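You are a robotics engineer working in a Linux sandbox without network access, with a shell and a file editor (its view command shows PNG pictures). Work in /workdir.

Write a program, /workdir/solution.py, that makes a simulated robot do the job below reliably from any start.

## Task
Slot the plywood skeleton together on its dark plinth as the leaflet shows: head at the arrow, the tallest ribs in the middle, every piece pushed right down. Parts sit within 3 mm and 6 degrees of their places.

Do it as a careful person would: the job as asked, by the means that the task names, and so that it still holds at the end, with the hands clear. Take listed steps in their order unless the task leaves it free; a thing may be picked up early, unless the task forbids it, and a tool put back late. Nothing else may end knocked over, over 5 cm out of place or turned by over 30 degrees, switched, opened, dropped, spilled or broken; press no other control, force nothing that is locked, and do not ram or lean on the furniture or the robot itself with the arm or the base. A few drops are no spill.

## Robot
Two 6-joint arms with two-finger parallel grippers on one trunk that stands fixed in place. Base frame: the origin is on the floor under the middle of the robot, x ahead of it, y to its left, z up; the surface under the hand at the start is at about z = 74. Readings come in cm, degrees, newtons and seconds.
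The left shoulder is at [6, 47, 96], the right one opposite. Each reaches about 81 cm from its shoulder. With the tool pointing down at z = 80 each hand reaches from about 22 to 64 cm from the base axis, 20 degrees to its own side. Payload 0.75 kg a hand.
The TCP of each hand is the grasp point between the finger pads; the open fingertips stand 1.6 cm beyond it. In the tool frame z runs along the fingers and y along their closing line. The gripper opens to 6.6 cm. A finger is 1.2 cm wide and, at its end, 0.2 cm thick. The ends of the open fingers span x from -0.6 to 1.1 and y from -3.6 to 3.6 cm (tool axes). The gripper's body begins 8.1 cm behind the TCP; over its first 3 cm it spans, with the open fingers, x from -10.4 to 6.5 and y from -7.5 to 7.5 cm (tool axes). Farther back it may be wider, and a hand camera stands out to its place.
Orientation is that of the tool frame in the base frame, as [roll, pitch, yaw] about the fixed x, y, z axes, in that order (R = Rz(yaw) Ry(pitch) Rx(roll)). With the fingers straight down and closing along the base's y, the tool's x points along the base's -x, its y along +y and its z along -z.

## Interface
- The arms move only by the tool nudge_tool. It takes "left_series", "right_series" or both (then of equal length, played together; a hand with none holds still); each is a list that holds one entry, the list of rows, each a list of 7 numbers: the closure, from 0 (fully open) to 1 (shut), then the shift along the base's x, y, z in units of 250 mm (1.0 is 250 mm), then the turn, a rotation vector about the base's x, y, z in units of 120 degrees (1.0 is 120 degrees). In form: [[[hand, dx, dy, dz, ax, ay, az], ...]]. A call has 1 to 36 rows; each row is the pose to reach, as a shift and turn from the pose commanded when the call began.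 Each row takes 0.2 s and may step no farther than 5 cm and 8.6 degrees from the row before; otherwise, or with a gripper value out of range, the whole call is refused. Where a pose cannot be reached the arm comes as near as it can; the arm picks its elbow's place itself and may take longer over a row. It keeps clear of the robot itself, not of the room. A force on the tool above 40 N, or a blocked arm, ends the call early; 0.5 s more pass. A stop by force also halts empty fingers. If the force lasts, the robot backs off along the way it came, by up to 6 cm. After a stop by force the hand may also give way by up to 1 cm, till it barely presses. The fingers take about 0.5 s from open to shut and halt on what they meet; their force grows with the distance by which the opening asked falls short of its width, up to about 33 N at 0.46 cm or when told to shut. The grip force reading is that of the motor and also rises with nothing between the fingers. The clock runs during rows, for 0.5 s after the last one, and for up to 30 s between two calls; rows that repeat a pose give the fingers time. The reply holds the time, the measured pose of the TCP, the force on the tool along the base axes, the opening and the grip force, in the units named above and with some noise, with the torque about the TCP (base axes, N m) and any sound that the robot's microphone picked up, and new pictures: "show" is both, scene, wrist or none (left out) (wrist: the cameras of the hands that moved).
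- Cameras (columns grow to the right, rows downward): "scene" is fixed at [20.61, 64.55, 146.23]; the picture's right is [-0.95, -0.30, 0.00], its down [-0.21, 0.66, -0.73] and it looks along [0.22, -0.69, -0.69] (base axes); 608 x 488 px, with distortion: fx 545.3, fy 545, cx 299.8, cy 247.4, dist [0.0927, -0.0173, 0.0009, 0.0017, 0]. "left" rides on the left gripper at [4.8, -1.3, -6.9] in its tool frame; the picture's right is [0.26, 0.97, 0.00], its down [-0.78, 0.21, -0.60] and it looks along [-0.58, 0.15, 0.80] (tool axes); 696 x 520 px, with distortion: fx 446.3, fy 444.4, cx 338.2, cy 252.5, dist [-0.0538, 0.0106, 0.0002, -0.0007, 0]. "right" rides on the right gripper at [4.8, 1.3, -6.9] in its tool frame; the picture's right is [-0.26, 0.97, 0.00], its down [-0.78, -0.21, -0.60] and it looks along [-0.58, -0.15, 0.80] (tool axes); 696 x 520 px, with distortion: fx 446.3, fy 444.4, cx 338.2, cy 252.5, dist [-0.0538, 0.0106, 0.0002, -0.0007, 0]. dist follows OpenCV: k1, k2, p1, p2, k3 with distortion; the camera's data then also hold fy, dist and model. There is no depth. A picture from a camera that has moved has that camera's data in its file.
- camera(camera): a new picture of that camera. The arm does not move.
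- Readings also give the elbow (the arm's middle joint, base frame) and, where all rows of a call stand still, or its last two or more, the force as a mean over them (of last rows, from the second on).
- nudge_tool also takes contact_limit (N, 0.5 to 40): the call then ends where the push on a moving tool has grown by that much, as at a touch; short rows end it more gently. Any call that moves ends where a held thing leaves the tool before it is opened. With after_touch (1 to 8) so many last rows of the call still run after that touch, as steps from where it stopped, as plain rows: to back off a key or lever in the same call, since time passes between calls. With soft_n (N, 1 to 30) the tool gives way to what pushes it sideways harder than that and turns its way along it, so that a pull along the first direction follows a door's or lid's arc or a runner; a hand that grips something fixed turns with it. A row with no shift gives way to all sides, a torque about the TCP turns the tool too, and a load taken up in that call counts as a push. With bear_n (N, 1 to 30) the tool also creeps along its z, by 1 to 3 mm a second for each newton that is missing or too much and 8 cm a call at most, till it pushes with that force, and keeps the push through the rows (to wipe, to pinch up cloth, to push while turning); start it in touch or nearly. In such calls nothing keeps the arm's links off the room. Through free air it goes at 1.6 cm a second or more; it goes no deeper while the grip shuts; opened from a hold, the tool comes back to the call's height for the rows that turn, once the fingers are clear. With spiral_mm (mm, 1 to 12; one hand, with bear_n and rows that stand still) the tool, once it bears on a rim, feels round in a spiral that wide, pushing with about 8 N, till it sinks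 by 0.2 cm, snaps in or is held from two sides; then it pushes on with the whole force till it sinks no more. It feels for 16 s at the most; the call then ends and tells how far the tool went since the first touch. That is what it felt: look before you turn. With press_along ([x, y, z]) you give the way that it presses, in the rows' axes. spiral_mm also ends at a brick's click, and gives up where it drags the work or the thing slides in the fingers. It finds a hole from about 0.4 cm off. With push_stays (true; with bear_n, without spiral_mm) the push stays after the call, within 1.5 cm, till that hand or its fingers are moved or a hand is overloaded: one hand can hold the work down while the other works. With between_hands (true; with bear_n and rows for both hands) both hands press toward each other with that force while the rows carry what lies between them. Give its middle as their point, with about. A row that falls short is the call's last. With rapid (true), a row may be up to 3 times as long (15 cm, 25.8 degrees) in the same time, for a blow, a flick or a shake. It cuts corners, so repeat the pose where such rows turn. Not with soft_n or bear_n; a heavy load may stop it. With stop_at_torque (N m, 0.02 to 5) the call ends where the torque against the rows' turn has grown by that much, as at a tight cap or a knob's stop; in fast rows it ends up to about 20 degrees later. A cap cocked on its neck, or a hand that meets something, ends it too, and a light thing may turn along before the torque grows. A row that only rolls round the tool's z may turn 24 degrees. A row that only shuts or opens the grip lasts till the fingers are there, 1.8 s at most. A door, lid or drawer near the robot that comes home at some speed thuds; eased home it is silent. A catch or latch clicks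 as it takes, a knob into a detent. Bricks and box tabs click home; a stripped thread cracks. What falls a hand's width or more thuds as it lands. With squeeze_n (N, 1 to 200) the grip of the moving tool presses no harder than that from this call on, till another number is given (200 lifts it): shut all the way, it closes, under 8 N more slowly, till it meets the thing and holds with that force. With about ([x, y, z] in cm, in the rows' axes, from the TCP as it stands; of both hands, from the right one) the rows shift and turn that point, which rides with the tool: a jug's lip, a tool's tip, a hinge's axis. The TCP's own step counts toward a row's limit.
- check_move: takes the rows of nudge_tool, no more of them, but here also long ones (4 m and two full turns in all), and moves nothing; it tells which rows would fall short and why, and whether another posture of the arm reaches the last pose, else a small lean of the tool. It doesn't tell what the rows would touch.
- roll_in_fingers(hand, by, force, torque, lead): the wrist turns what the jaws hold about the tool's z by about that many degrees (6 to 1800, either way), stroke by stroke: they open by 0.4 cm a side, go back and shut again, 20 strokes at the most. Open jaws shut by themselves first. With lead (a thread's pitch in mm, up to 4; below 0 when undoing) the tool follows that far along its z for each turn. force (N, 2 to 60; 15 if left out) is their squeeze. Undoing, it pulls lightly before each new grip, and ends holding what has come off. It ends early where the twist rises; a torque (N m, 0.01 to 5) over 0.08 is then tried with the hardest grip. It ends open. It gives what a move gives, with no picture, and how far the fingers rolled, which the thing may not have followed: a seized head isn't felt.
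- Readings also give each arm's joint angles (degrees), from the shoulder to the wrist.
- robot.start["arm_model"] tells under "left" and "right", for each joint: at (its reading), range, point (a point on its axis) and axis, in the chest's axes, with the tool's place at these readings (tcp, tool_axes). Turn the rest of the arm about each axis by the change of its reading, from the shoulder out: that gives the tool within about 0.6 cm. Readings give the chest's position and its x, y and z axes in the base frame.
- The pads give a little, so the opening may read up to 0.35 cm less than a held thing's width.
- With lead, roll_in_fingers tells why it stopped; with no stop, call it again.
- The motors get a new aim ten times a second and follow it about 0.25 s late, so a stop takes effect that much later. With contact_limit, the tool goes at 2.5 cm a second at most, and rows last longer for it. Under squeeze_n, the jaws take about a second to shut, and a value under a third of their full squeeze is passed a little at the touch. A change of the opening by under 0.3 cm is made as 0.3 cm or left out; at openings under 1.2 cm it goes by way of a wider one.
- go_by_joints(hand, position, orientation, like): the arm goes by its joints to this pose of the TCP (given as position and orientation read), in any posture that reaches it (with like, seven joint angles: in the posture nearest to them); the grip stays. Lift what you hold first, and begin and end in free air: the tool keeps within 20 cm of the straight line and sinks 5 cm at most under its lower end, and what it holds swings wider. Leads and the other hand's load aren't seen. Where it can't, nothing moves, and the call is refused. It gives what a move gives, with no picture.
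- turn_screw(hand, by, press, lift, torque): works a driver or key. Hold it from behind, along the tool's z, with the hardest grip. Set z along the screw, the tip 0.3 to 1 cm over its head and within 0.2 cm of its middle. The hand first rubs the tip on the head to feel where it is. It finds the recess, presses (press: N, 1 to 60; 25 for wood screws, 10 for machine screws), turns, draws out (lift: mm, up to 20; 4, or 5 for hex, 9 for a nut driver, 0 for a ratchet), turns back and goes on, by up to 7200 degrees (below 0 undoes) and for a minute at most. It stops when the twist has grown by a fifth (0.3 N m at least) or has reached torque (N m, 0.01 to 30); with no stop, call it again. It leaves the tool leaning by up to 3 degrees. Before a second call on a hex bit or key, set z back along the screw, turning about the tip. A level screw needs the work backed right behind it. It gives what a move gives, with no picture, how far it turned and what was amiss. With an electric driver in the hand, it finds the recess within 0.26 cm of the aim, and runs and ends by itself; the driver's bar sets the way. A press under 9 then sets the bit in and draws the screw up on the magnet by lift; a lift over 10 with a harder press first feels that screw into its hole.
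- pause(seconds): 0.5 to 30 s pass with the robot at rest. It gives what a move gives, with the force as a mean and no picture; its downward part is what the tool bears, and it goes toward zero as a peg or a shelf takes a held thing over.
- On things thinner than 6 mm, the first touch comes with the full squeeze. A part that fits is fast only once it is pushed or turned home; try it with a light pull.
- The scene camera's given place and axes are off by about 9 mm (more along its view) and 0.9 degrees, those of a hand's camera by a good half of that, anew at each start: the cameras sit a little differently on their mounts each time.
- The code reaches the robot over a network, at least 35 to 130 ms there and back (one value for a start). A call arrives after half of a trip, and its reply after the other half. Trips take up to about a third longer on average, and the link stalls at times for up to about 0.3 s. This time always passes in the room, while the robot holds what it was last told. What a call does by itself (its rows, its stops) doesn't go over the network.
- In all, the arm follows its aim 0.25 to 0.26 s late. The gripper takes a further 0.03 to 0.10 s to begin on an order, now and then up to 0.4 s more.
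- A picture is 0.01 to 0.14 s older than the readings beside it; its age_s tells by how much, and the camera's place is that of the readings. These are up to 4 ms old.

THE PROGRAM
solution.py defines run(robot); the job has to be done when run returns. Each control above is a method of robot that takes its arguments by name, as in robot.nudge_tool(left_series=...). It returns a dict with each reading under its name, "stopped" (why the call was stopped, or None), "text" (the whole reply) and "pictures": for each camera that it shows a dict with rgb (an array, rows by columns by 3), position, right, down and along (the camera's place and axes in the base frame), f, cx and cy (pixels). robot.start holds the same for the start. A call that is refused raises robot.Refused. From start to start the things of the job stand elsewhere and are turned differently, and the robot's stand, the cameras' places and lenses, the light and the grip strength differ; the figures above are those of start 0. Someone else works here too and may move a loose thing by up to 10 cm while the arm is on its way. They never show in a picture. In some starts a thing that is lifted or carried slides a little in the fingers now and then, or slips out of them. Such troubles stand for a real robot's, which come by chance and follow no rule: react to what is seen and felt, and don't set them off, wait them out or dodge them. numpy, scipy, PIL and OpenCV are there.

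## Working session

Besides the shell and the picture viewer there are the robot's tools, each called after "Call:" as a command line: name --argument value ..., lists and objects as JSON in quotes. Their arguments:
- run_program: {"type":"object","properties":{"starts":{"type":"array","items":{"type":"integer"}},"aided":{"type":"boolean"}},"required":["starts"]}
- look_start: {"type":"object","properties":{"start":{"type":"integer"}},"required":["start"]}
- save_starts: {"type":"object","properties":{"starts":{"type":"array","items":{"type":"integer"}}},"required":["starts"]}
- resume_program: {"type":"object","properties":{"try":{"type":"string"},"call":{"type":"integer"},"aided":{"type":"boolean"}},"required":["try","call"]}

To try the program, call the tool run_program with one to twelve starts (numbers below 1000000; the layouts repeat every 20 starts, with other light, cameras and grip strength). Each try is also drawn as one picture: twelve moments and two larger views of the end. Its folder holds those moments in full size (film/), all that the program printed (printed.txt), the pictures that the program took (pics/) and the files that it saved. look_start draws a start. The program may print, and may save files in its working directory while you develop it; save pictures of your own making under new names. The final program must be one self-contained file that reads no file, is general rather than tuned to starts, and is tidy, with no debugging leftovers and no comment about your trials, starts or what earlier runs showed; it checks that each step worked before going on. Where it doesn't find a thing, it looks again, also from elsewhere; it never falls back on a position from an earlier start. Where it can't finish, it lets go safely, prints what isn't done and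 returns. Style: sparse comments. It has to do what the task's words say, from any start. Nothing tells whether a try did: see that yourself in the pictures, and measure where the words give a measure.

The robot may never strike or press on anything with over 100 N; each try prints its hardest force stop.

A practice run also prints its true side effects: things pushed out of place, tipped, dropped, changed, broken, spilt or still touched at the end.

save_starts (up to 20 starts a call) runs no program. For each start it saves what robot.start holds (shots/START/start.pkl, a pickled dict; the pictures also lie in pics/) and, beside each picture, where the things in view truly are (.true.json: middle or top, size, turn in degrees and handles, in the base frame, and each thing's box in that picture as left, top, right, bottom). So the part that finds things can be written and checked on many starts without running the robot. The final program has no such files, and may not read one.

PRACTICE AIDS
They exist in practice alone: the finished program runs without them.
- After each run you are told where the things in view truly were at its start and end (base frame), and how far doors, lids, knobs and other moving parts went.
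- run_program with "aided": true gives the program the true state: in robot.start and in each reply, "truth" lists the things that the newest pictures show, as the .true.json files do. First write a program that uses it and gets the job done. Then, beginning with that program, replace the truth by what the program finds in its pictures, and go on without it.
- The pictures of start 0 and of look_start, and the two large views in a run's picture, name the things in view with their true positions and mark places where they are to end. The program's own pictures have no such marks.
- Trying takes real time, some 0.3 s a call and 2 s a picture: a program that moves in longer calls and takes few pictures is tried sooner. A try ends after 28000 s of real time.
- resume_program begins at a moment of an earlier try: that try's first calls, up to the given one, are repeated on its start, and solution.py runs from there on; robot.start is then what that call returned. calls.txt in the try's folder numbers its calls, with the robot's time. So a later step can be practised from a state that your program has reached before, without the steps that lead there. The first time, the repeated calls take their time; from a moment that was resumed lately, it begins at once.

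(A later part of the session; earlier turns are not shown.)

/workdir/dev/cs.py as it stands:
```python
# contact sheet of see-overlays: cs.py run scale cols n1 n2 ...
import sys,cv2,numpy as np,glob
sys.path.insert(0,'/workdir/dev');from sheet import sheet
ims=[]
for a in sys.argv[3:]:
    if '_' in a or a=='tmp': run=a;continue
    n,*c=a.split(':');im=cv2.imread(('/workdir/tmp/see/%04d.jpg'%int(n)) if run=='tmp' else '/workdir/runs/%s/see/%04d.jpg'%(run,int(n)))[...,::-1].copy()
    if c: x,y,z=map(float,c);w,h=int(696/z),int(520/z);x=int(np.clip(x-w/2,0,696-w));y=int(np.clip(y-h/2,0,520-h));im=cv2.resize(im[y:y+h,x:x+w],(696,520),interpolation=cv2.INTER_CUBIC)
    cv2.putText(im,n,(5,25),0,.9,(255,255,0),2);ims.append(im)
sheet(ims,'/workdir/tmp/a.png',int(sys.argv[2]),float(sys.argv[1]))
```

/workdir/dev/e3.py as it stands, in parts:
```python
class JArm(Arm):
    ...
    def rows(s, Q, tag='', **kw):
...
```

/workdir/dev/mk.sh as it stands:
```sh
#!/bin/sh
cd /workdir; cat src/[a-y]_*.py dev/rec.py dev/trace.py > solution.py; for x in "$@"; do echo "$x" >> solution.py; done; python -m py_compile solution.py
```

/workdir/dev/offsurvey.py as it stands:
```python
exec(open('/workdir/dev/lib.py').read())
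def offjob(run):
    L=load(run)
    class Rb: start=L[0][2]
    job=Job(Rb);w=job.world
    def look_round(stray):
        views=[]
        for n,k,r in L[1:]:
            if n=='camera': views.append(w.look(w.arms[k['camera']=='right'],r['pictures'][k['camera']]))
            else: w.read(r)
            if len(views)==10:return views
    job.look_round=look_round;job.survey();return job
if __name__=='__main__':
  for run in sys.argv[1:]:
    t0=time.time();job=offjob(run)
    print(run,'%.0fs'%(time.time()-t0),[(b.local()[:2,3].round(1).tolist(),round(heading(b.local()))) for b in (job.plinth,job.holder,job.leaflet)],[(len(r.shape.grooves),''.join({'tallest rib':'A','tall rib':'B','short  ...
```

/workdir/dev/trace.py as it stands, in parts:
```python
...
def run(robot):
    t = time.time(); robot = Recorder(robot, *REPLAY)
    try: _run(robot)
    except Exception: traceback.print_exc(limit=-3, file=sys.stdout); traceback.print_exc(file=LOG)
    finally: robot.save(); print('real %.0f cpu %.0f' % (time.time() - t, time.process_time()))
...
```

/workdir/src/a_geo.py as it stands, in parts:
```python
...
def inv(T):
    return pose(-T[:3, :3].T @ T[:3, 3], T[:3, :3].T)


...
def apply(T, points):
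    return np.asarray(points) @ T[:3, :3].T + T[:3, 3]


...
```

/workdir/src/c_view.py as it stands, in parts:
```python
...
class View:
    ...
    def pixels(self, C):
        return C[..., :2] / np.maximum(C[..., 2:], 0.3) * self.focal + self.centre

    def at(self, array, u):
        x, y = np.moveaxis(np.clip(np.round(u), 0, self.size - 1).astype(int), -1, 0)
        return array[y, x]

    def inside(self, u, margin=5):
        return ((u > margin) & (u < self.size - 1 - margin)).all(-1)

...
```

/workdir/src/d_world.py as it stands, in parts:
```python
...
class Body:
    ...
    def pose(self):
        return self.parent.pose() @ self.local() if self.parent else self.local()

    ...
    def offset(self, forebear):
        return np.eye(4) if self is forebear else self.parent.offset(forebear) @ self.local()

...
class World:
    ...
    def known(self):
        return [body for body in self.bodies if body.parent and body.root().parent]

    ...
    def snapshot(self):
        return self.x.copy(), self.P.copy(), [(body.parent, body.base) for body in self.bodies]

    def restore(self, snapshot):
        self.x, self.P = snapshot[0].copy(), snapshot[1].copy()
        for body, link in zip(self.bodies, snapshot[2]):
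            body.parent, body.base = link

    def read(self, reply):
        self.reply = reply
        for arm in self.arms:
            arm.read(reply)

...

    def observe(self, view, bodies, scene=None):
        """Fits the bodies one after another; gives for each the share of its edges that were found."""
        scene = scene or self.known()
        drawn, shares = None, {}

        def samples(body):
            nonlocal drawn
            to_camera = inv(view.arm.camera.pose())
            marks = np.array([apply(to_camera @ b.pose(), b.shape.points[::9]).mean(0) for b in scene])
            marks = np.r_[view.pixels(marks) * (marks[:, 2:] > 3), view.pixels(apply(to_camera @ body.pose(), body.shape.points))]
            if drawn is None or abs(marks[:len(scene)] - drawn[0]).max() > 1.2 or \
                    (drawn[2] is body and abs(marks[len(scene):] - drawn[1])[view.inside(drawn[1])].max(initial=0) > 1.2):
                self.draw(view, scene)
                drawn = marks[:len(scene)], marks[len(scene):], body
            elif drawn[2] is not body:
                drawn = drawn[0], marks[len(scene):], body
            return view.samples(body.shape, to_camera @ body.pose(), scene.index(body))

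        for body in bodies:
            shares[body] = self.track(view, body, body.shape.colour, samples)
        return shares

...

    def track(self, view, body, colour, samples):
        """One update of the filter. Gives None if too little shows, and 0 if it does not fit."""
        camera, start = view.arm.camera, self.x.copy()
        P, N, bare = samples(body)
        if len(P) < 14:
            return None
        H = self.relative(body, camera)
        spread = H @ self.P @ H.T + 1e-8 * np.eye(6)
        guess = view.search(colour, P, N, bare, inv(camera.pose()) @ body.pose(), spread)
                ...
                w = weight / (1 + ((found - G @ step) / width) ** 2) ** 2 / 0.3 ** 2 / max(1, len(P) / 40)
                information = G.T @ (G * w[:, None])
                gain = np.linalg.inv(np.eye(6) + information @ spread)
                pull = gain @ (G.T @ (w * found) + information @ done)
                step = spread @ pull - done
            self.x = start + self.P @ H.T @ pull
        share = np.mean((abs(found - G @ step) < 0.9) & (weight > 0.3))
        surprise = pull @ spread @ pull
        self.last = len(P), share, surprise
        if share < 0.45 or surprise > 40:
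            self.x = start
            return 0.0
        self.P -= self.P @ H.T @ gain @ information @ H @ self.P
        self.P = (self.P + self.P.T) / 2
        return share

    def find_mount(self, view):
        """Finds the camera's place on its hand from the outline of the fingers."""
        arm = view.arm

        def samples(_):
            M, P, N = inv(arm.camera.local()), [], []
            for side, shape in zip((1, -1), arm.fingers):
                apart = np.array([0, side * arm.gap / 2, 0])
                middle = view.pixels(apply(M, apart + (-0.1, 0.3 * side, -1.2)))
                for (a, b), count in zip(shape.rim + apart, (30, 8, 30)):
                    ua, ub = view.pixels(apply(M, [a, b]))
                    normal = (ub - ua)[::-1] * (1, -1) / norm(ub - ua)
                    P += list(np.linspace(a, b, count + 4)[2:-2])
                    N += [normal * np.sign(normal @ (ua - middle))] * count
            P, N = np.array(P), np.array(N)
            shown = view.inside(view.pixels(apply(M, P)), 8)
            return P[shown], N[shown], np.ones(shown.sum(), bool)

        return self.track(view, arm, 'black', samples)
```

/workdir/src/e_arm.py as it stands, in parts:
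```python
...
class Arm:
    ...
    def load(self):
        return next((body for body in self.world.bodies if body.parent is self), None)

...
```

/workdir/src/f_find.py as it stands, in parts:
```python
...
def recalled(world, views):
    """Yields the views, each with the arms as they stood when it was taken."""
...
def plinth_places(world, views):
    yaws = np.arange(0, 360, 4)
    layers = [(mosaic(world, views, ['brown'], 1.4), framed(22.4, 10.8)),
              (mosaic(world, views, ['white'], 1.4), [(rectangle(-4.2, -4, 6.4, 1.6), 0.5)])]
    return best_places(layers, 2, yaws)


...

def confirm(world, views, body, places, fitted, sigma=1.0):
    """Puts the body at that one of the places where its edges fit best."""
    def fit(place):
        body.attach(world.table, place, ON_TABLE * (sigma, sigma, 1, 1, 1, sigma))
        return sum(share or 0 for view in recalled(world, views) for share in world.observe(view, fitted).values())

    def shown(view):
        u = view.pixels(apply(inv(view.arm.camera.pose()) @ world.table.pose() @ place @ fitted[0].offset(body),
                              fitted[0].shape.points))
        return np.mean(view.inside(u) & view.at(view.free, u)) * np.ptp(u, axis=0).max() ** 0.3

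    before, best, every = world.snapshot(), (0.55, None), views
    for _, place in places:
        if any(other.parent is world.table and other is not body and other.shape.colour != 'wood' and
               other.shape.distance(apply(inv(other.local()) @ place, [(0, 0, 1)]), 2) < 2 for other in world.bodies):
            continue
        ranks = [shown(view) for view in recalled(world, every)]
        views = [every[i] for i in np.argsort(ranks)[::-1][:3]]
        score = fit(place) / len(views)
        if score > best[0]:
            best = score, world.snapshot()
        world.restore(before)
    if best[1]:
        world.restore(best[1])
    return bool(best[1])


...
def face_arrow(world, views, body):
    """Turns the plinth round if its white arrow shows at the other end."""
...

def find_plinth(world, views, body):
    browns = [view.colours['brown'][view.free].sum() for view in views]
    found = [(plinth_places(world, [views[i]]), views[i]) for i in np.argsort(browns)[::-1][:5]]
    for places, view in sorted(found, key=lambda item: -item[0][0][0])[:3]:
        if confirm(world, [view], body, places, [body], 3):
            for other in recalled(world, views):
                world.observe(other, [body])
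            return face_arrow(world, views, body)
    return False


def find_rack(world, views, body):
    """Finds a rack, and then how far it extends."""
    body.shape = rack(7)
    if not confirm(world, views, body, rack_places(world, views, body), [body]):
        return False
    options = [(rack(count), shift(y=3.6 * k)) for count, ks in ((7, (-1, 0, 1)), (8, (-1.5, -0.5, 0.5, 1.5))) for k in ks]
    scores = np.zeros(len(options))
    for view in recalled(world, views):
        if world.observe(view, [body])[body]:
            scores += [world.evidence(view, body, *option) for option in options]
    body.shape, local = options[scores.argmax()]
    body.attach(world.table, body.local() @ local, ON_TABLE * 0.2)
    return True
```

View /workdir/tmp/a.png

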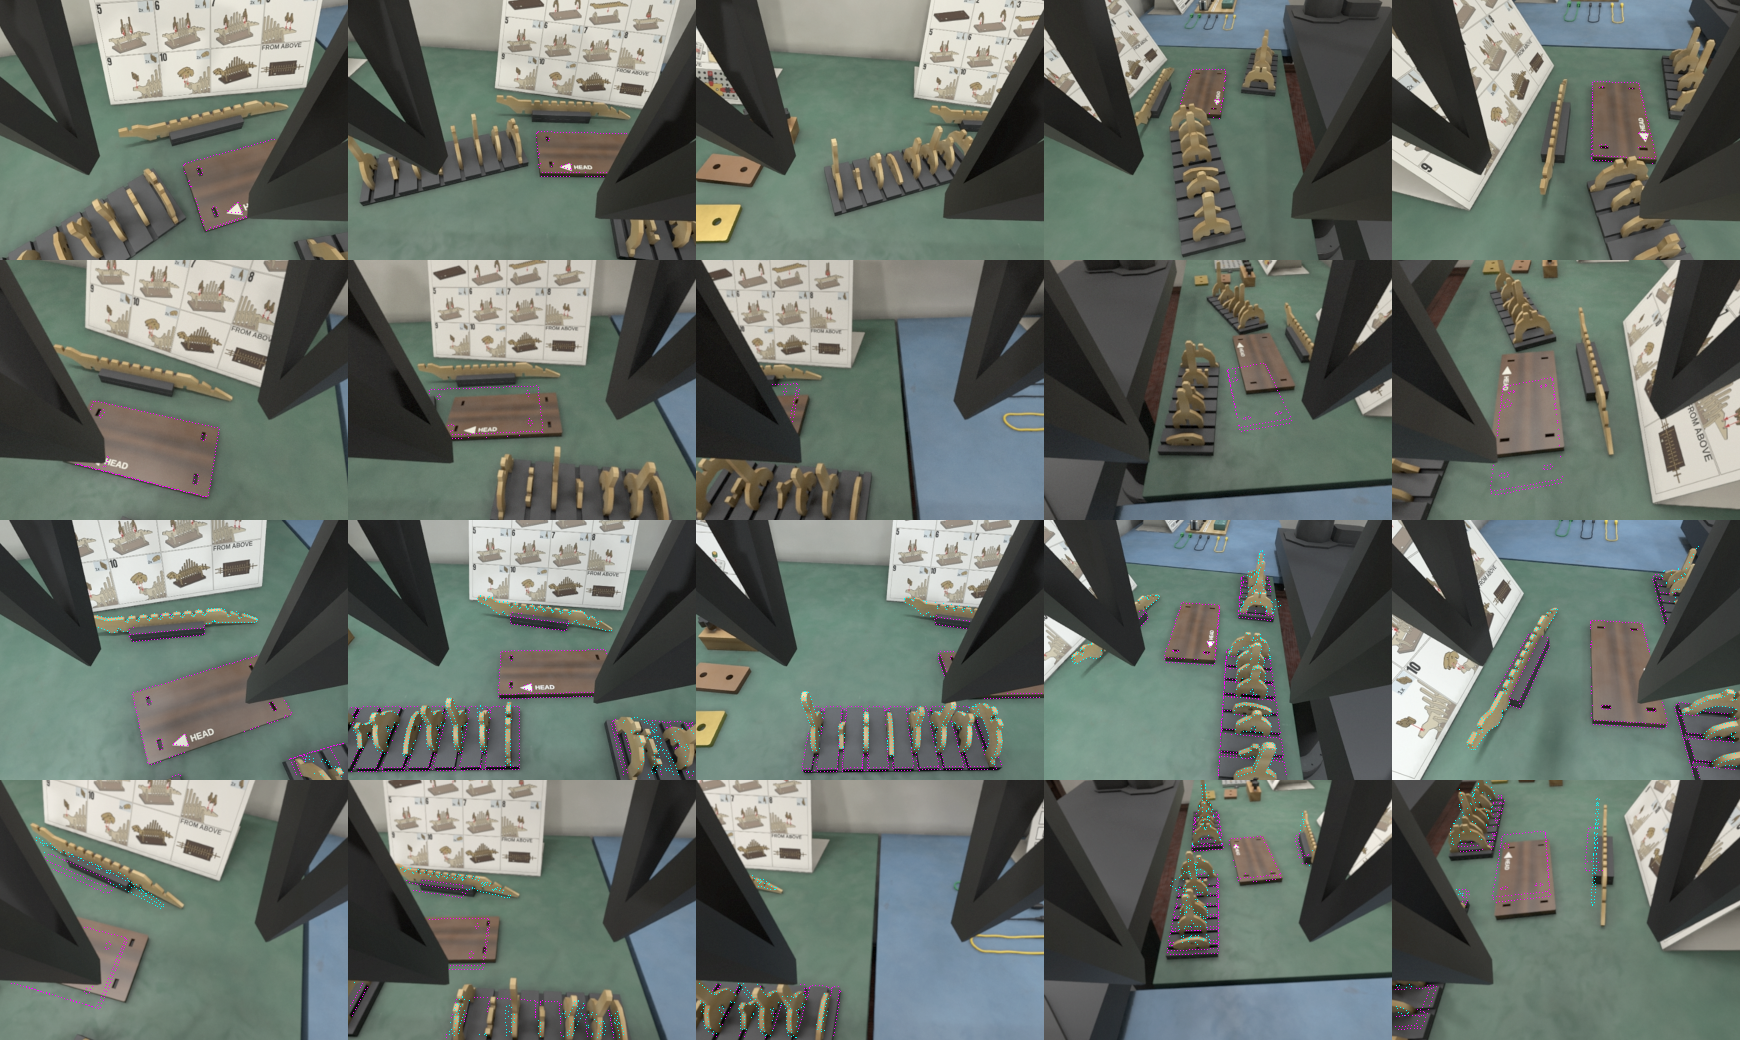

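```bash
cd /workdir && python - <<'E'
s=open('src/d_world.py').read()
s=s.replace("def observe(self, view, bodies, scene=None):","def observe(self, view, bodies, least=0.5):").replace("        scene = scene or self.known()\n        drawn, shares = None, {}\n","        scene, drawn, shares = self.known(), None, {}\n")
s=s.replace("self.track(view, body, body.shape.colour, samples)","self.track(view, body, body.shape.colour, samples, least)").replace("def track(self, view, body, colour, samples):","def track(self, view, body, colour, samples, least):")
s=s.replace("        self.last = len(P), share, surprise\n        if share < 0.45 or surprise > 40:","        if share < min(least + 0.008 * surprise, 0.9) or surprise > 40:").replace("self.track(view, arm, 'black', samples)","self.track(view, arm, 'black', samples, 0.45)")
open('src/d_world.py','w').write(s)
s=open('src/f_find.py').read()
a=s.index('def find_plinth');b=s.index('def find_rack(')
s=s[:a]+'''def find_plinth(world, views, body):
    """Finds the plinth in one view, then brings the others into line with it, which calibrates the arms."""
    found = [(plinth_places(world, [view]), view) for view in views]
    before, best = world.snapshot(), (0.5, None)
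    for places, first in sorted(found, key=lambda item: -item[0][0][0])[:4]:
        if confirm(world, [first], body, places, [body], 3, 0.85):
            shares = {}
            for least in (0.88, 0.88, 0.7):
                ranks = [shown(view, body.shape, body.pose()) for view in recalled(world, views)]
                rest = [views[i] for i in np.argsort(ranks)[::-1] if not shares.get(views[i])]
                shares.update({view: world.observe(view, [body], least)[body] for view in recalled(world, rest)})
            score = min(np.mean([share for view, share in shares.items() if share is not None and view.arm is arm] or 0)
                        for arm in world.arms)
            best = max(best, (score, world.snapshot()), key=lambda item: item[0])
        world.restore(before)
        if best[0] > 0.85:
            break
    if best[1]:
        world.restore(best[1])
    return bool(best[1]) and face_arrow(world, views, body)


'''+s[b:]
s=s.replace('''def confirm(world, views, body, places, fitted, sigma=1.0):''','''def shown(view, shape, T):
    """A measure of how much of the shape is in the picture."""
    u = view.pixels(apply(inv(view.arm.camera.pose()) @ T, shape.points))
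    return np.mean(view.inside(u) & view.at(view.free, u)) * np.ptp(u, axis=0).max() ** 0.3


def confirm(world, views, body, places, fitted, sigma=1.0, least=0.55):''')
a=s.index('    def shown(view):');b=s.index('    before, best, every')
s=s[:a]+s[b:]
s=s.replace("world.snapshot(), (0.55, None), views","world.snapshot(), (least, None), views").replace("ranks = [shown(view) for view in recalled(world, every)]","T = world.table.pose() @ place @ fitted[0].offset(body)\n        ranks = [shown(view, fitted[0].shape, T) for view in recalled(world, every)]")
open('src/f_find.py','w').write(s)
E
python dev/offsurvey.py 009_start3 009_start14 008_start2 & python dev/offsurvey.py 008_start5 008_start9 008_start10; wait
```

```text
008_start5 22s [([43.9, -4.7], -88), ([56.0, 0.6], -88), ([63.3, -3.2], -8)] [(8, 'pDBCsDtA'), (7, 'pnAtCBs')]
008_start9 20s [([47.7, -13.5], -99), ([58.9, -10.8], -90), ([66.7, -10.1], -11)] [(7, 'nAptCBs'), (8, 'pDBCsDtA')]
008_start10 23s [([48.7, -6.7], -95), ([60.0, -11.4], -93), ([64.0, 0.4], -1)] [(7, 'pnAtCBs'), (8, 'DpBCsDtA')]
009_start3 24s [([41.2, 5.7], -87), ([57.8, 8.8], -99), ([65.1, 6.9], -3)] [(8, 'pDBCsDtA'), (7, 'pnAtCBs')]
009_start14 21s [([48.2, -3.5], -90), ([58.9, 7.3], -95), ([64.2, 1.1], 0)] [(7, 'pnAtCBs'), (8, 'pDBCsDtA')]
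008_start2 21s [([52.4, -4.1], -89), ([63.5, -7.3], -83), ([73.9, 1.9], 15)] [(7, 'pnAtCBs'), (8, 'DpBCsDtA')]
```

```bash
cd /workdir && sed -i 's/traceback.print_exc(limit=-3, file=sys.stdout); traceback.print_exc(file=LOG)/print(traceback.format_exc().splitlines()[-1]); traceback.print_exc(file=LOG)/' dev/trace.py && dev/mk.sh
```

```text
(no output)
```

Call:
run_program --starts '[3,14,9]'

```text
start 3: the program ran to its end; ended at 490 s after 329 calls; force stops 0; side effects: none; picture: runs/010_start3/film.png
truly, at the start (base frame, cm): dark plinth middle [41.6, 5.8, 74.7], turned -86.0 degrees; pair of legs middle [28.4, 14.2, 78.0], turned -88.0 degrees; pair of legs middle [26.5, -3.1, 78.0], turned -90.0 degrees; backbone middle [58.0, 7.8, 77.0], turned -99.0 degrees; shortest rib middle [27.7, 32.2, 78.0], turned -88.0 degrees; short rib middle [26.4, -17.5, 78.9], turned -90.0 degrees; tall rib middle [28.1, 21.4, 79.8], turned -88.0 degrees; tallest rib middle [27.4, 39.4, 80.7], turned -88.0 degrees; tallest rib middle [26.4, -10.3, 80.7], turned -90.0 degrees; tall rib middle [26.4, -21.1, 79.8], turned -90.0 degrees; short rib middle [28.0, 25.0, 78.9], turned -88.0 degrees; shortest rib middle [28.2, 17.8, 78.0], turned -88.0 degrees; tail bone middle [27.6, 35.8, 76.5], turned -88.0 degrees; tail bone middle [26.4, -13.9, 76.5], turned -90.0 degrees; neck crosspiece middle [26.5, -6.7, 75.9], turned -90.0 degrees; skull half middle [27.8, 28.6, 76.3], turned 2.0 degrees
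truly, at the end (base frame, cm): dark plinth middle [41.6, 5.8, 74.7], turned -86.0 degrees; pair of legs middle [41.1, 14.8, 78.0], turned -86.0 degrees; pair of legs middle [42.2, -3.2, 78.0], turned -86.0 degrees; backbone middle [41.7, 4.6, 80.8], turned -87.0 degrees; shortest rib middle [41.2, 12.8, 81.5], turned -88.0 degrees; short rib middle [41.9, 0.8, 82.4], turned -86.0 degrees; tall rib middle [41.5, 8.8, 83.3], turned -88.0 degrees; tallest rib middle [41.6, 6.8, 84.2], turned -86.0 degrees; tallest rib middle [41.7, 4.8, 84.2], turned -86.0 degrees; tall rib middle [41.8, 2.8, 83.3], turned -88.0 degrees; short rib middle [41.3, 10.8, 82.4], turned -87.0 degrees; shortest rib middle [28.4, 17.9, 78.0], turned -88.0 degrees; tail bone middle [27.6, 35.8, 76.5], turned -88.0 degrees; tail bone middle [26.4, -13.9, 76.5], turned -90.0 degrees; neck crosspiece middle [26.5, -6.7, 75.9], turned -90.0 degrees; skull half middle [26.4, -24.7, 76.3], turned 0.0 degrees
<run_path>.Trouble: the left arm was stopped: stopped in row 5 (left hand): the held thing left the tool; the commanded pose is now the measured one
real 504 cpu 59

start 14: the program ran to its end; ended at 572 s after 411 calls; force stops 0; side effects: dn rib0 is still touched; picture: runs/010_start14/film.png
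truly, at the start (base frame, cm): dark plinth middle [47.9, -4.1, 74.7], turned -90.0 degrees; pair of legs middle [34.2, 5.7, 78.0], turned -92.0 degrees; pair of legs middle [34.4, -10.5, 78.0], turned -90.0 degrees; backbone middle [58.6, 5.4, 77.0], turned -96.0 degrees; shortest rib middle [34.8, 23.7, 78.0], turned -92.0 degrees; short rib middle [34.5, -24.9, 78.9], turned -90.0 degrees; tall rib middle [34.4, 12.9, 79.8], turned -92.0 degrees; tallest rib middle [35.1, 30.9, 80.7], turned -92.0 degrees; tallest rib middle [34.4, -17.7, 80.7], turned -90.0 degrees; tall rib middle [34.5, -28.5, 79.8], turned -90.0 degrees; short rib middle [34.6, 16.5, 78.9], turned -92.0 degrees; shortest rib middle [34.3, 9.3, 78.0], turned -92.0 degrees; tail bone middle [35.0, 27.3, 76.5], turned -92.0 degrees; tail bone middle [34.5, -21.3, 76.5], turned -90.0 degrees; neck crosspiece middle [34.4, -14.1, 75.9], turned -90.0 degrees; skull half middle [34.7, 20.1, 76.3], turned -2.0 degrees
truly, at the end (base frame, cm): dark plinth middle [47.9, -4.1, 74.7], turned -90.0 degrees; pair of legs middle [47.9, 4.9, 78.0], turned -90.0 degrees; pair of legs middle [47.8, -13.1, 78.0], turned -90.0 degrees; backbone middle [47.8, -5.2, 80.8], turned -90.0 degrees; shortest rib middle [34.9, 5.5, 78.0], turned -92.0 degrees; short rib middle [47.8, -9.1, 82.4], turned -92.0 degrees; tall rib middle [47.9, -1.0, 83.3], turned -90.0 degrees; tallest rib middle [47.9, -3.1, 84.2], turned -90.0 degrees; tallest rib middle [47.9, -5.1, 84.2], turned -91.0 degrees; tall rib middle [47.8, -7.0, 83.3], turned -91.0 degrees; short rib middle [47.9, 0.9, 82.4], turned -90.0 degrees; shortest rib middle [47.9, 2.9, 81.5], turned -91.0 degrees; tail bone middle [35.0, 27.3, 76.5], turned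 -92.0 degrees; tail bone middle [34.5, -21.3, 76.5], turned -90.0 degrees; neck crosspiece middle [34.4, -14.1, 75.9], turned -90.0 degrees; skull half middle [34.7, 20.1, 76.3], turned -2.0 degrees
<run_path>.Trouble: the left arm was stopped: stopped in row 4 (left hand): the held thing left the tool; the commanded pose is now the measured one
real 591 cpu 64

start 9: the program ran to its end; ended at 115 s after 70 calls; force stops 0; side effects: dn legs1 is still touched; picture: runs/010_start9/film.png
truly, at the start (base frame, cm): dark plinth middle [47.5, -13.7, 74.7], turned -99.0 degrees; pair of legs middle [33.4, -2.1, 78.0], turned -91.0 degrees; pair of legs middle [32.0, -9.8, 78.0], turned -91.0 degrees; backbone middle [58.8, -12.2, 77.0], turned -90.0 degrees; shortest rib middle [33.9, 15.9, 78.0], turned -91.0 degrees; short rib middle [31.7, -24.2, 78.9], turned -91.0 degrees; tall rib middle [33.6, 5.1, 79.8], turned -91.0 degrees; tallest rib middle [34.0, 23.1, 80.7], turned -91.0 degrees; tallest rib middle [31.8, -17.0, 80.7], turned -91.0 degrees; tall rib middle [31.6, -27.8, 79.8], turned -91.0 degrees; short rib middle [33.7, 8.7, 78.9], turned -91.0 degrees; shortest rib middle [33.5, 1.5, 78.0], turned -91.0 degrees; tail bone middle [34.0, 19.5, 76.5], turned -91.0 degrees; tail bone middle [31.7, -20.6, 76.5], turned -91.0 degrees; neck crosspiece middle [31.9, -13.4, 75.9], turned -91.0 degrees; skull half middle [33.7, 12.3, 76.3], turned -1.0 degrees
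truly, at the end (base frame, cm): dark plinth middle [47.6, -13.7, 74.7], turned -99.0 degrees; pair of legs middle [33.4, -2.1, 78.0], turned -91.0 degrees; pair of legs middle [46.3, -22.5, 78.9], turned -99.0 degrees; backbone middle [58.8, -12.2, 77.0], turned -90.0 degrees; shortest rib middle [33.9, 15.9, 78.0], turned -91.0 degrees; short rib middle [31.7, -24.2, 78.9], turned -91.0 degrees; tall rib middle [33.6, 5.1, 79.8], turned -91.0 degrees; tallest rib middle [34.0, 23.1, 80.7], turned -91.0 degrees; tallest rib middle [31.8, -17.0, 80.7], turned -91.0 degrees; tall rib middle [31.6, -27.8, 79.8], turned -91.0 degrees; short rib middle [33.7, 8.7, 78.9], turned -91.0 degrees; shortest rib middle [33.5, 1.5, 78.0], turned -91.0 degrees; tail bone middle [34.0, 19.5, 76.5], turned -91.0 degrees; tail bone middle [31.7, -20.6, 76.5], turned -91.0 degrees; neck crosspiece middle [31.9, -13.4, 75.9], turned -91.0 degrees; skull half middle [33.7, 12.3, 76.3], turned -1.0 degrees
<run_path>.Trouble: the pair of legs does not go in
real 123 cpu 20
```

```bash
cd /workdir && cat > dev/tr.sh <<'E'
#!/bin/sh
# tr.sh run from to : compact trace
awk -v a=$2 -v b=$3 '$1+0>=a && $1+0<=b && $2~/s$/' /workdir/runs/$1/trace.txt | sed -E 's/ q [-0-9. ]+->/ ->/; s/ sd [0-9. ]+base/ b/; s/^([0-9]+) [0-9]+s +/\1 /; s/-0\.0 /0 /g; s/ 0\.0 / 0 /g' | cut -c1-130
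E
chmod +x dev/tr.sh; dev/tr.sh 010_start9 28 72; echo; dev/tr.sh 010_start3 318 330; echo; dev/tr.sh 010_start14 380 420
```

```text
29 gap 0.51 -0.5 0 0.8 |0.0 0.4 0.0
29 PUT plinth 9.0 0.0
30 mv17 lag 0.1 -4.0 -2.1 -> 0.8 -0.7 22.6 |9.9 -0.1 -0.5
32 see l 99 err -0.2 -1.9 20.6 |9.8 0 -0.8 b 47.58 -13.48 -99.2
33 see r 98 err 0 -1.9 20.5 |9.9 0.2 -0.8 b 47.60 -13.46 -99.2
34 mv1 lag 0.7 0.5 1.1 -> 0.7 3.9 15.7 |10.1 -0.2 -0.1
35 see l 99 err 0.7 4.0 15.6 |10.2 -0.3 -0.1 b 47.62 -13.47 -99.2
36 see r 98 err 0.9 4.2 15.7 |10.2 -0.2 0 b 47.62 -13.47 -99.2
37 mv1 lag -0.4 -0.5 -0.4 -> -0.5 2.6 13.1 |9.8 0.2 0.3
38 mv1 lag -1.5 -0.8 -1.3 -> -1.7 2.0 12.2 |9.6 0.5 0.0
39 mv1 lag 0.2 0 0.5 -> 0.2 3.2 14.0 |9.9 0 -0.1
40 mv6 lag 1.5 3.5 3.4 -> 1.0 2.0 9.0 |10.6 -0.2 -0.1
41 see l 99 err 0.8 1.4 8.7 |10.5 -0.1 -0.2 b 47.62 -13.44 -99.1
42 mv5 lag 2.0 1.6 7.4 -> 1.9 2.2 9.0 |0.4 -0.2 0.1
43 see l 99 err 1.8 1.2 8.9 |-1.1 -0.1 -0.1 b 47.63 -13.47 -99.2
44 mv4 lag -0.5 2.2 0.5 -> -0.8 5.3 15.1 |9.8 0 -0.0
45 see l 99 err -1.1 5.2 15.3 |9.8 0.1 0 b 47.63 -13.46 -99.2
46 see r 98 err -1.0 5.2 15.3 |10.0 0.2 0 b 47.63 -13.46 -99.2
47 mv1 lag -0.1 0.1 0.2 -> -0.2 3.4 13.7 |10.0 0.1 -0.0
48 mv6 lag 1.3 2.9 3.1 -> 0.8 1.3 8.7 |10.3 0.1 -0.0
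49 see l 99 err 0.9 2.0 8.7 |11.2 -0.1 0.1 b 47.62 -13.45 -99.1
50 mv5 lag 3.3 1.4 7.5 -> 3.4 2.2 9.1 |0.3 -0.4 0.3
51 see l 99 err 3.0 1.4 8.9 |-0.7 -0.1 0.1 b 47.62 -13.44 -99.2
52 mv4 lag 0.5 0.3 -0.4 -> 0.6 3.6 14.2 |9.9 0 0.0
53 see l 99 err 0.2 3.5 14.5 |10.1 -0.1 0 b 47.63 -13.43 -99.1
54 see r 98 err 0.5 3.4 14.5 |10.2 0 0.1 b 47.64 -13.43 -99.2
55 mv6 lag 0.2 1.4 2.9 -> 0.1 -0.3 8.5 |10.5 -0.1 0.1
56 see l 99 err -0.1 0.6 8.7 |11.3 -0.2 0.2 b 47.66 -13.40 -99.1
57 mv5 lag 3.4 0.9 7.7 -> 3.5 1.6 9.2 |0.4 -0.2 0.3
58 see l 99 err 3.3 1.0 9.0 |-0.5 -0.1 0.2 b 47.66 -13.41 -99.1
59 mv4 lag 0.5 -0.4 0.1 -> 0.5 2.9 14.7 |10.0 0.1 -0.0
60 see l 99 err 0.4 2.8 14.6 |10.1 0.2 0 b 47.65 -13.40 -99.1
61 see r 98 err 0.7 2.7 14.6 |10.3 0.2 0 b 47.65 -13.40 -99.1
62 mv1 lag -0.1 -1.0 -1.0 -> 0 2.5 12.6 |10.3 0 0.2
63 mv1 lag 0.6 0.4 0.8 -> 0.6 3.6 14.3 |9.8 -0.1 0.2
64 mv1 lag 0.2 1.0 1.1 -> 0 4.3 14.7 |10.1 0.1 -0.2
65 mv1 lag -0.2 -0.8 -1.2 -> 0 2.3 12.3 |9.8 -0.1 0.1
66 mv1 lag -1.2 0.9 0.5 -> -1.6 4.1 14.0 |10.1 0.4 0.1
67 mv6 lag -0.1 0.9 2.4 -> -0.2 -1.0 8.0 |10.2 -0.1 0.1
68 see l 99 err -0.4 -0.1 8.3 |11.1 -0.1 0.1 b 47.62 -13.45 -99.1
69 mv5 lag 1.0 1.3 7.5 -> 1.1 1.8 9.1 |0.4 -0.4 0.3
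70 see l 99 err 0.9 0.3 8.9 |-1.6 -0.5 0.3 b 47.64 -13.44 -99.1

320 see r 96899999-99 err -0.1 0.5 0.6 |1.3 -0.1 0 b 41.08 5.70 -86.8
320 PICK shortest rib Le(0,6)t10 c1.1
324 see l 9--9

380 see r 9-899999-79 err -0.4 -0.4 15.2 |-0.3 0 0.1 b 48.19 -3.37 -89.8
381 mv5 lag -0.1 0.3 1.6 -> -0.1 0.2 3.5 |-0.2 -0.1 0.3
382 see r 9-999999-89 err -0.3 0 3.9 |0.8 -0.5 1.5 b 48.20 -3.33 -89.8
383 mv3 lag 0.1 -0.2 4.0 -> 0 -0.2 -1.0 |-0.2 0.3 0.6
384 see r 9-999999-89 err -0.3 0 -1.2 |0 0.5 0.8 b 48.18 -3.32 -89.8
387 see r 9-999999-99 err -0.1 0.8 -1.9 |0.6 0.3 -0.2 b 48.17 -3.33 -89.8
387 PICK shortest rib Le(0,6)t0 c0.2
390 see l 9-99
396 gap 1.31 0 1.1 -0.1 |0.1 0 -0.0
396 PUT rack 0 -12.6
397 mv18 lag -0.4 1.7 0 -> -0.9 -1.4 24.1 |-9.9 0.4 -0.4
399 see r 9-88 err -2.4 -1.6 23.0 |-9.8 1.7 0.2 b 34.68 18.72 -1.4
400 see l 8--9 err -2.4 -0.8 23.0 |-9.4 1.8 -0.3 b 34.66 18.76 -1.4
401 mv1 lag 1.9 1.2 -0.1 -> 2.1 -1.7 13.8 |-9.8 -0.2 0.0
402 see r 9-89 err 2.3 -2.0 13.8 |-9.8 -0.3 0 b 34.66 18.77 -1.4
403 see l 9--9 err 2.0 -1.6 13.8 |-9.6 -0.2 -0.1 b 34.67 18.77 -1.3
404 mv1 lag 1.2 -0.4 0 -> 1.5 -3.7 13.0 |-10.1 -0.2 0.0
405 mv1 lag -1.0 1.2 -0.3 -> -1.4 -1.8 12.7 |-9.8 0.4 -0.0
406 mv1 lag 1.1 -0.8 0.4 -> 1.3 -4.3 13.4 |-10.3 -0.1 0.0
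407 mv1 lag 0.7 -1.1 0.5 -> 0.9 -4.6 13.5 |-10.2 -0.2 0.0
408 mv1 lag 0.2 -0.7 0.5 -> 0.4 -4.0 13.5 |-10.1 -0.1 0.0
409 mv6 lag 0 -1.0 3.1 -> 0.1 1.1 8.1 |-10.0 0 0.2
410 see r 9-88 err 0.7 -0.5 8.7 |-10.4 -0.3 0.6 b 34.66 18.76 -1.4
```

```bash
cd /workdir && for r in 010_start3 010_start14; do echo $r; awk '/PICK/{if(l)print l; l=$4" "$5" "$(NF-2)" "$(NF-1)} / gap /{l=l" gap "$4} / see .* err/{e=$0; sub(/.*err /,"",e); sub(/ sd.*/,"",e); if($4!=w||1){split(e,a," "); if(a[3]<20&&a[3]!=p) l=l" ["e"]"; p=a[3]}} END{print l}' runs/$r/trace.txt | sed 's/-0\.0/0/g; s/\b0\.0/0/g' | cut -c1-260; done; python dev/cs.py .62 4 010_start3 320 324 010_start14 384 410 010_start9 68 70 010_start14 387 390
```

```text
010_start3
pair of legs Lf(0,4)t0 gap 0.52 [-0.6 -3.9 14.3 |-10.1 -0.1 0.1] [-0.9 -0.7 8.7 |-11.4 -0.1 0.2] [-1.3 -1.1 2.8 |-0.1 0.2 0.5] [-1.4 -1.0 0.8 |0.4 0.3 0.3] [-0.9 -0.9 0.7 |0.1 0.1 0.1]
pair of legs Rf(0,4)t10 gap 0.52 [0.7 3.9 15.0 |9.9 -0.2 0.1] [0.5 4.1 15.1 |9.9 -0.2 -0.1] [0.6 1.0 9.2 |10.2 -0.1 -0.1] [-1.0 0.7 2.1 |0.4 0.7 0] [-0.2 0.7 0.6 |-0.9 0.3 -0.1] [0 0.5 0.5 |0.1 0.1 0]
backbone Lf(-2,2)t25 backbone Lf(-2,2)t25 gap 0.52 [-0.9 0.6 13.4 |0 -0.2 0.2] [-0.9 0.6 0.3 |0.3 -0.1 -0.3] [-1.0 0.7 -1.4 |0.3 -0.1 -0.1] [-1.1 0.7 -1.6 |-0.1 0.1 0.1]
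tallest rib rib Le(0,11)t10 gap 1.22 [1.0 0.8 14.8 |-0.5 0.1 0.4] [0.5 1.1 1.7 |0.3 -0.2 0.1] [0.2 0.2 -0.3 |0 0.3 0.1] [0.2 0.5 -0.4 |0.1 -0.1 0.1]
tallest rib rib Le(0,11)t20 gap 1.22 [-0.4 0.8 15.5 |0 0 0.3] [-0.3 0 2.0 |0.1 0.2 0] [-0.3 -0.2 0.3 |1.6 0.5 0.6]
tall rib rib Le(0,9)t5 gap 1.22 [0 -0.3 12.2 |-0.4 0.1 1.0] [-0.1 0.3 0.2 |1.2 -0.2 0.6] [-0.1 0 0.3 |-0.4 -0.7 0.1] [-0.1 -0.3 0.6 |1.3 -0.4 -0.8]
tall rib rib Re(0,9)t25 gap 1.24 [0.2 -1.5 16.1 |-1.5 0.5 -0.9] [0.2 1.0 4.0 |0.2 -0.2 2.4] [0.2 1.3 1.1 |-0.1 0 0.1] [0.3 0.4 0.7 |-0.9 0.4 -0.1]
short rib rib Le(0,7)t0 gap 1.24 [1.1 0 15.2 |-0.2 0.4 0.9] [-0.2 -0.2 1.5 |0.9 0.6 0] [-0.4 -0.5 0.3 |0 0.4 0.4] [-0.3 1.1 0.1 |0.3 0.6 0]
short rib rib Re(0,7)t20 gap 1.24 [-0.7 -0.3 15.1 |0 0.3 -0.1] [-0.3 -0.1 2.7 |0.5 0.1 0.1] [-0.1 0.5 0.2 |0.7 -0.2 0.2] [-0.7 0.7 0.8 |-0.2 0 -0.3]
shortest rib rib Le(0,6)t0 gap 1.28 [1.6 0.5 17.1 |0.6 -0.1 1.1] [0.7 1.2 1.9 |2.6 -0.5 0.4] [0 0.2 0.2 |2.3 1.7 -0.4] [-0.1 0.5 0.6 |1.3 -0.1 0]
shortest rib rib Le(0,6)t10
note('PICK', show(m)); m.part.local() @ gap note('PICK',
010_start14
pair of legs Rf(0,4)t5 gap 0.51 [-2.0 3.5 13.9 |9.9 0 0.1] [-0.9 -0.2 7.8 |10.1 -0.3 0.1] [-1.0 0 4.5 |0.3 0.2 -0.2] [-0.8 0 0.1 |-0.1 0 -0.2]
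pair of legs Lf(0,4)t15 gap 0.51 [-2.6 -1.1 12.0 |-9.6 0.2 -0.4] [-2.7 -1.5 12.2 |-9.7 0.4 -0.3] [0.1 -2.5 9.4 |-10.2 -0.2 0.2] [0.4 -6.2 16.2 |-10.6 0 0] [0.7 -5.9 15.7 |-11.1 0.1 -0.2] [0.2 0.2 8.8 |-10.3 -0.6 0] [2.2 -1.7 9.5 |-0.9 0 0.2] [0.1 -3.9 15.6 |-1
backbone Lf(-2,2)t30 backbone Lf(-2,2)t30 gap 0.51 [-0.7 0.1 13.4 |0.1 -0.1 0.2] [-1.2 1.2 -0.3 |0.4 0.1 0.4] [-1.4 1.1 -1.3 |0.1 0 0.1] [-1.2 1.2 -1.4 |0 0.1 0.1]
tallest rib rib Re(0,11)t25 gap 1.22 [-0.3 0.2 12.3 |-0.4 0.1 -0.1] [-0.3 0.2 1.9 |-0.6 0.5 -0.3] [-0.2 0.5 0.5 |0.1 -0.3 0.1] [-0.3 0.6 0.6 |-0.5 -0.3 -0.2]
tallest rib rib Le(0,11)t40 gap 1.22 [-0.5 0.9 15.1 |-0.2 0.1 0.3] [0.1 0.1 2.2 |0.7 -0.2 -0.2] [0 -0.3 0.3 |0.3 0.2 0.4] [0.1 0 0.4 |1.2 -0.5 0.7]
tall rib rib Re(0,9)t20 gap 1.22 [1.7 1.0 18.0 |-0.8 -0.2 -0.2] [0.3 1.1 4.7 |0.1 0.3 0.9] [0.3 1.5 0.8 |0.4 0 0.3] [0.4 1.5 0.9 |-0.1 0.8 0.6]
tall rib rib Re(0,9)t35 gap 1.22 [-0.3 -1.1 14.9 |-0.5 -0.1 -0.2] [-0.1 0.2 1.7 |-0.4 0 -0.1] [0 0.5 0.2 |0.4 -0.2 0.1] [0.1 0.4 0.1 |-0.2 -0.2 0.1]
short rib rib Re(0,7)t15 gap 1.25 [0.7 0.8 12.8 |-0.5 0 0.2] [0.9 -0.6 0.1 |0.2 1.0 0.1] [1.3 -0.5 -0.1 |2.1 -0.2 -0.5]
short rib rib Le(0,7)t30 gap 1.25 [1.4 1.4 12.0 |0 -0.3 1.1] [0.8 -0.5 -1.2 |0.4 0.1 -0.2] [0.6 0.7 -5.8 |0.7 0.2 -0.3] [0.3 0.7 -5.9 |1.0 0.2 0.1]
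shortest rib rib Le(0,6)t20 gap 1.28 [0.4 -2.7 18.1 |0 -0.7 1.0] [0.5 -3.4 8.4 |-1.0 0.3 0.3] [-0.4 -0.4 15.2 |-0.3 0 0.1] [-0.3 0 3.9 |0.8 -0.5 1.5] [-0.3 0 -1.2 |0 0.5 0.8] [-0.1 0.8 -1.9 |0.6 0.3 -0.2]
shortest rib rib Le(0,6)t0 gap 1.31 [2.3 -2.0 13.8 |-9.8 -0.3 0] [0.7 -0.5 8.7 |-10.4 -0.3 0.6]
```

View /workdir/tmp/a.png

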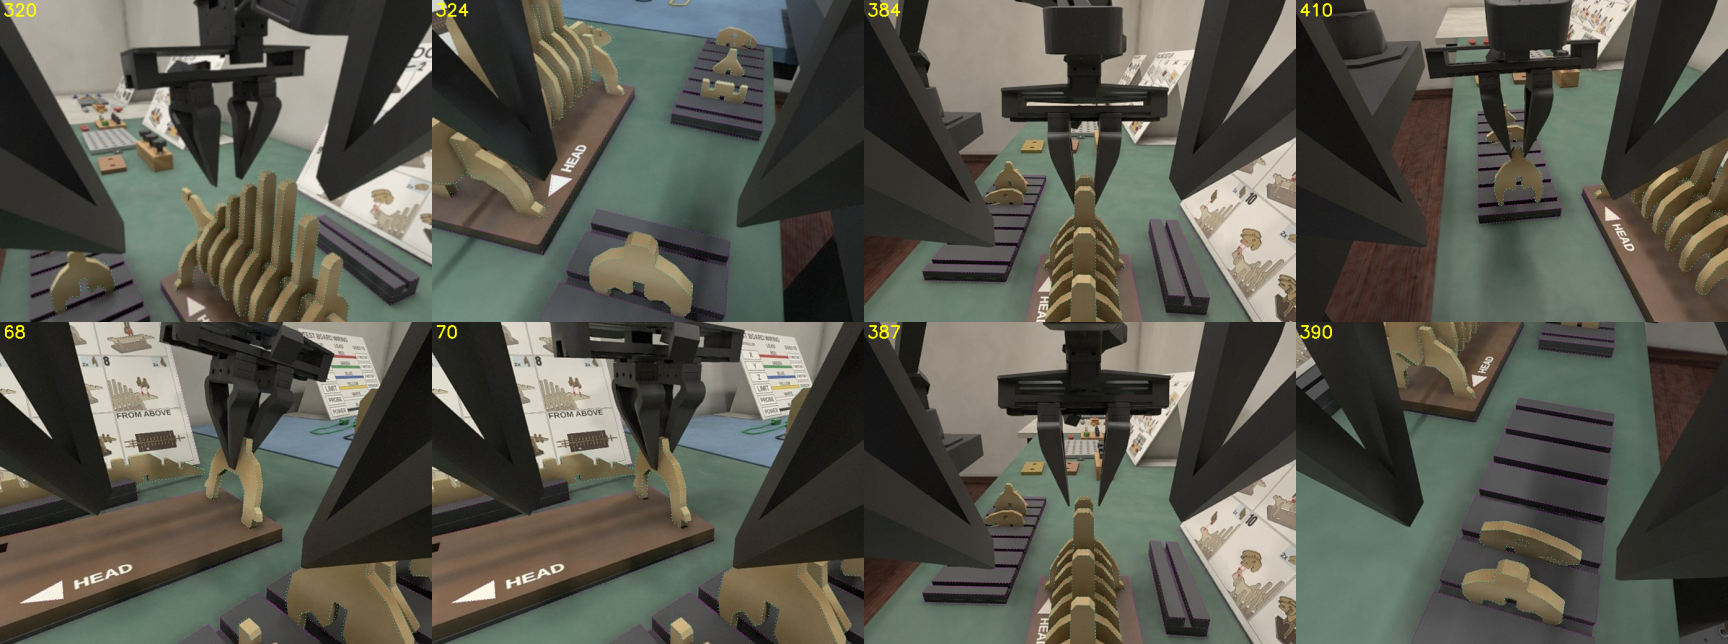

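```bash
cd /workdir && cat > dev/raw.py <<'E'
import pickle,sys
L=pickle.load(open('/workdir/runs/%s/log.pkl'%sys.argv[1],'rb'))
for i in range(int(sys.argv[2]),min(int(sys.argv[3])+1,len(L))):
    n,k,r=L[i]
    if n!='nudge_tool':continue
    s='left' if 'left_series' in k else 'right';rows=k[s+'_series'][0]
    print(i,r['time_s'],s[0],len(rows),'c%.2f'%rows[-1][0],r[s+'_position'],'F',r[s+'_contact_force'],'gap',r[s+'_finger_gap'],r[s+'_grasp_force'],(r['stopped'] or '')[:60],[l for l in r['text'].split('\n') if 'sound' in l or 'heard' in l])
E
python dev/raw.py 010_start3 325 329;python dev/raw.py 010_start14 394 411; python dev/cs.py .9 2 010_start14 402:348:280:3 410:348:280:3 > /dev/null; ls runs/010_start3/film runs/010_start3/pics | head -20 | tr '\n' ' '
```

```text
325 483.8 l 2 c0.60 [28.33, 17.49, 86.17] F [1.1, -0.5, 0.7] gap 2.7 0.0  []
326 484.9 l 3 c0.60 [28.28, 17.58, 84.55] F [2.3, -0.7, 4.9] gap 2.7 0.1  []
327 486.7 l 6 c0.60 [28.19, 17.55, 82.06] F [2.7, -0.7, 5.6] gap 2.7 0.1  []
328 487.7 l 2 c1.00 [28.2, 17.46, 82.08] F [4.4, -4.8, 2.6] gap 1.3 20.7  []
329 489.6 l 7 c1.00 [28.09, 17.49, 83.51] F [0.7, -0.3, 0.3] gap 0.0 16.2 stopped in row 5 (left hand): the held thing left the tool;  []
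394 550.5 l 1 c0.60 [34.76, 23.17, 81.98] F [8.4, -7.4, -4.6] gap 2.66 0.0  []
395 551.5 l 2 c1.00 [34.8, 23.19, 82.03] F [1.9, -1.3, -0.1] gap 1.31 24.1  []
396 553.5 l 7 c1.00 [34.79, 23.17, 84.52] F [-1.0, 1.1, -8.9] gap 1.31 23.8  []
397 558.2 l 20 c1.00 [34.18, 6.35, 84.37] F [1.8, -3.2, 5.0] gap 1.31 23.7  []
398 561.4 r 12 c0.00 [31.81, -11.99, 92.81] F [2.3, 2.4, 5.5] gap 6.56 0.1  []
401 563.2 l 2 c1.00 [34.34, 6.38, 83.3] F [2.9, -2.5, 5.3] gap 1.31 24.0  []
404 564.6 l 1 c1.00 [34.29, 6.24, 83.22] F [7.2, -8.0, 0.7] gap 1.31 23.7  []
405 565.5 l 1 c1.00 [34.08, 6.39, 83.19] F [5.8, -8.7, -5.5] gap 1.31 24.1  []
406 566.3 l 1 c1.00 [34.28, 6.21, 83.26] F [-0.3, 1.2, -1.6] gap 1.31 24.6  []
407 567.1 l 1 c1.00 [34.23, 6.17, 83.27] F [-3.4, 6.0, -2.4] gap 1.31 24.8  []
408 567.9 l 1 c1.00 [34.19, 6.21, 83.27] F [3.3, -3.4, -0.2] gap 1.31 24.2  []
409 569.9 l 7 c1.00 [34.19, 6.71, 82.74] F [7.9, -10.6, -3.9] gap 1.31 23.9  []
411 571.9 l 7 c1.00 [34.16, 6.11, 82.3] F [6.5, -7.7, 0.7] gap 0.0 18.8 stopped in row 4 (left hand): the held thing left the tool;  []
runs/010_start3/film: 00_0s.png 01_27s.png 02_62s.png 03_85s.png 04_109s.png 05_141s.png 06_167s.png 07_216s.png 08_273s.png 09_339s.png 10_400s.png 11_490s.png  runs/010_start3/pics: 000_left.json 000_left.png 000_right.json 000_right.png 000_scene.json 
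```

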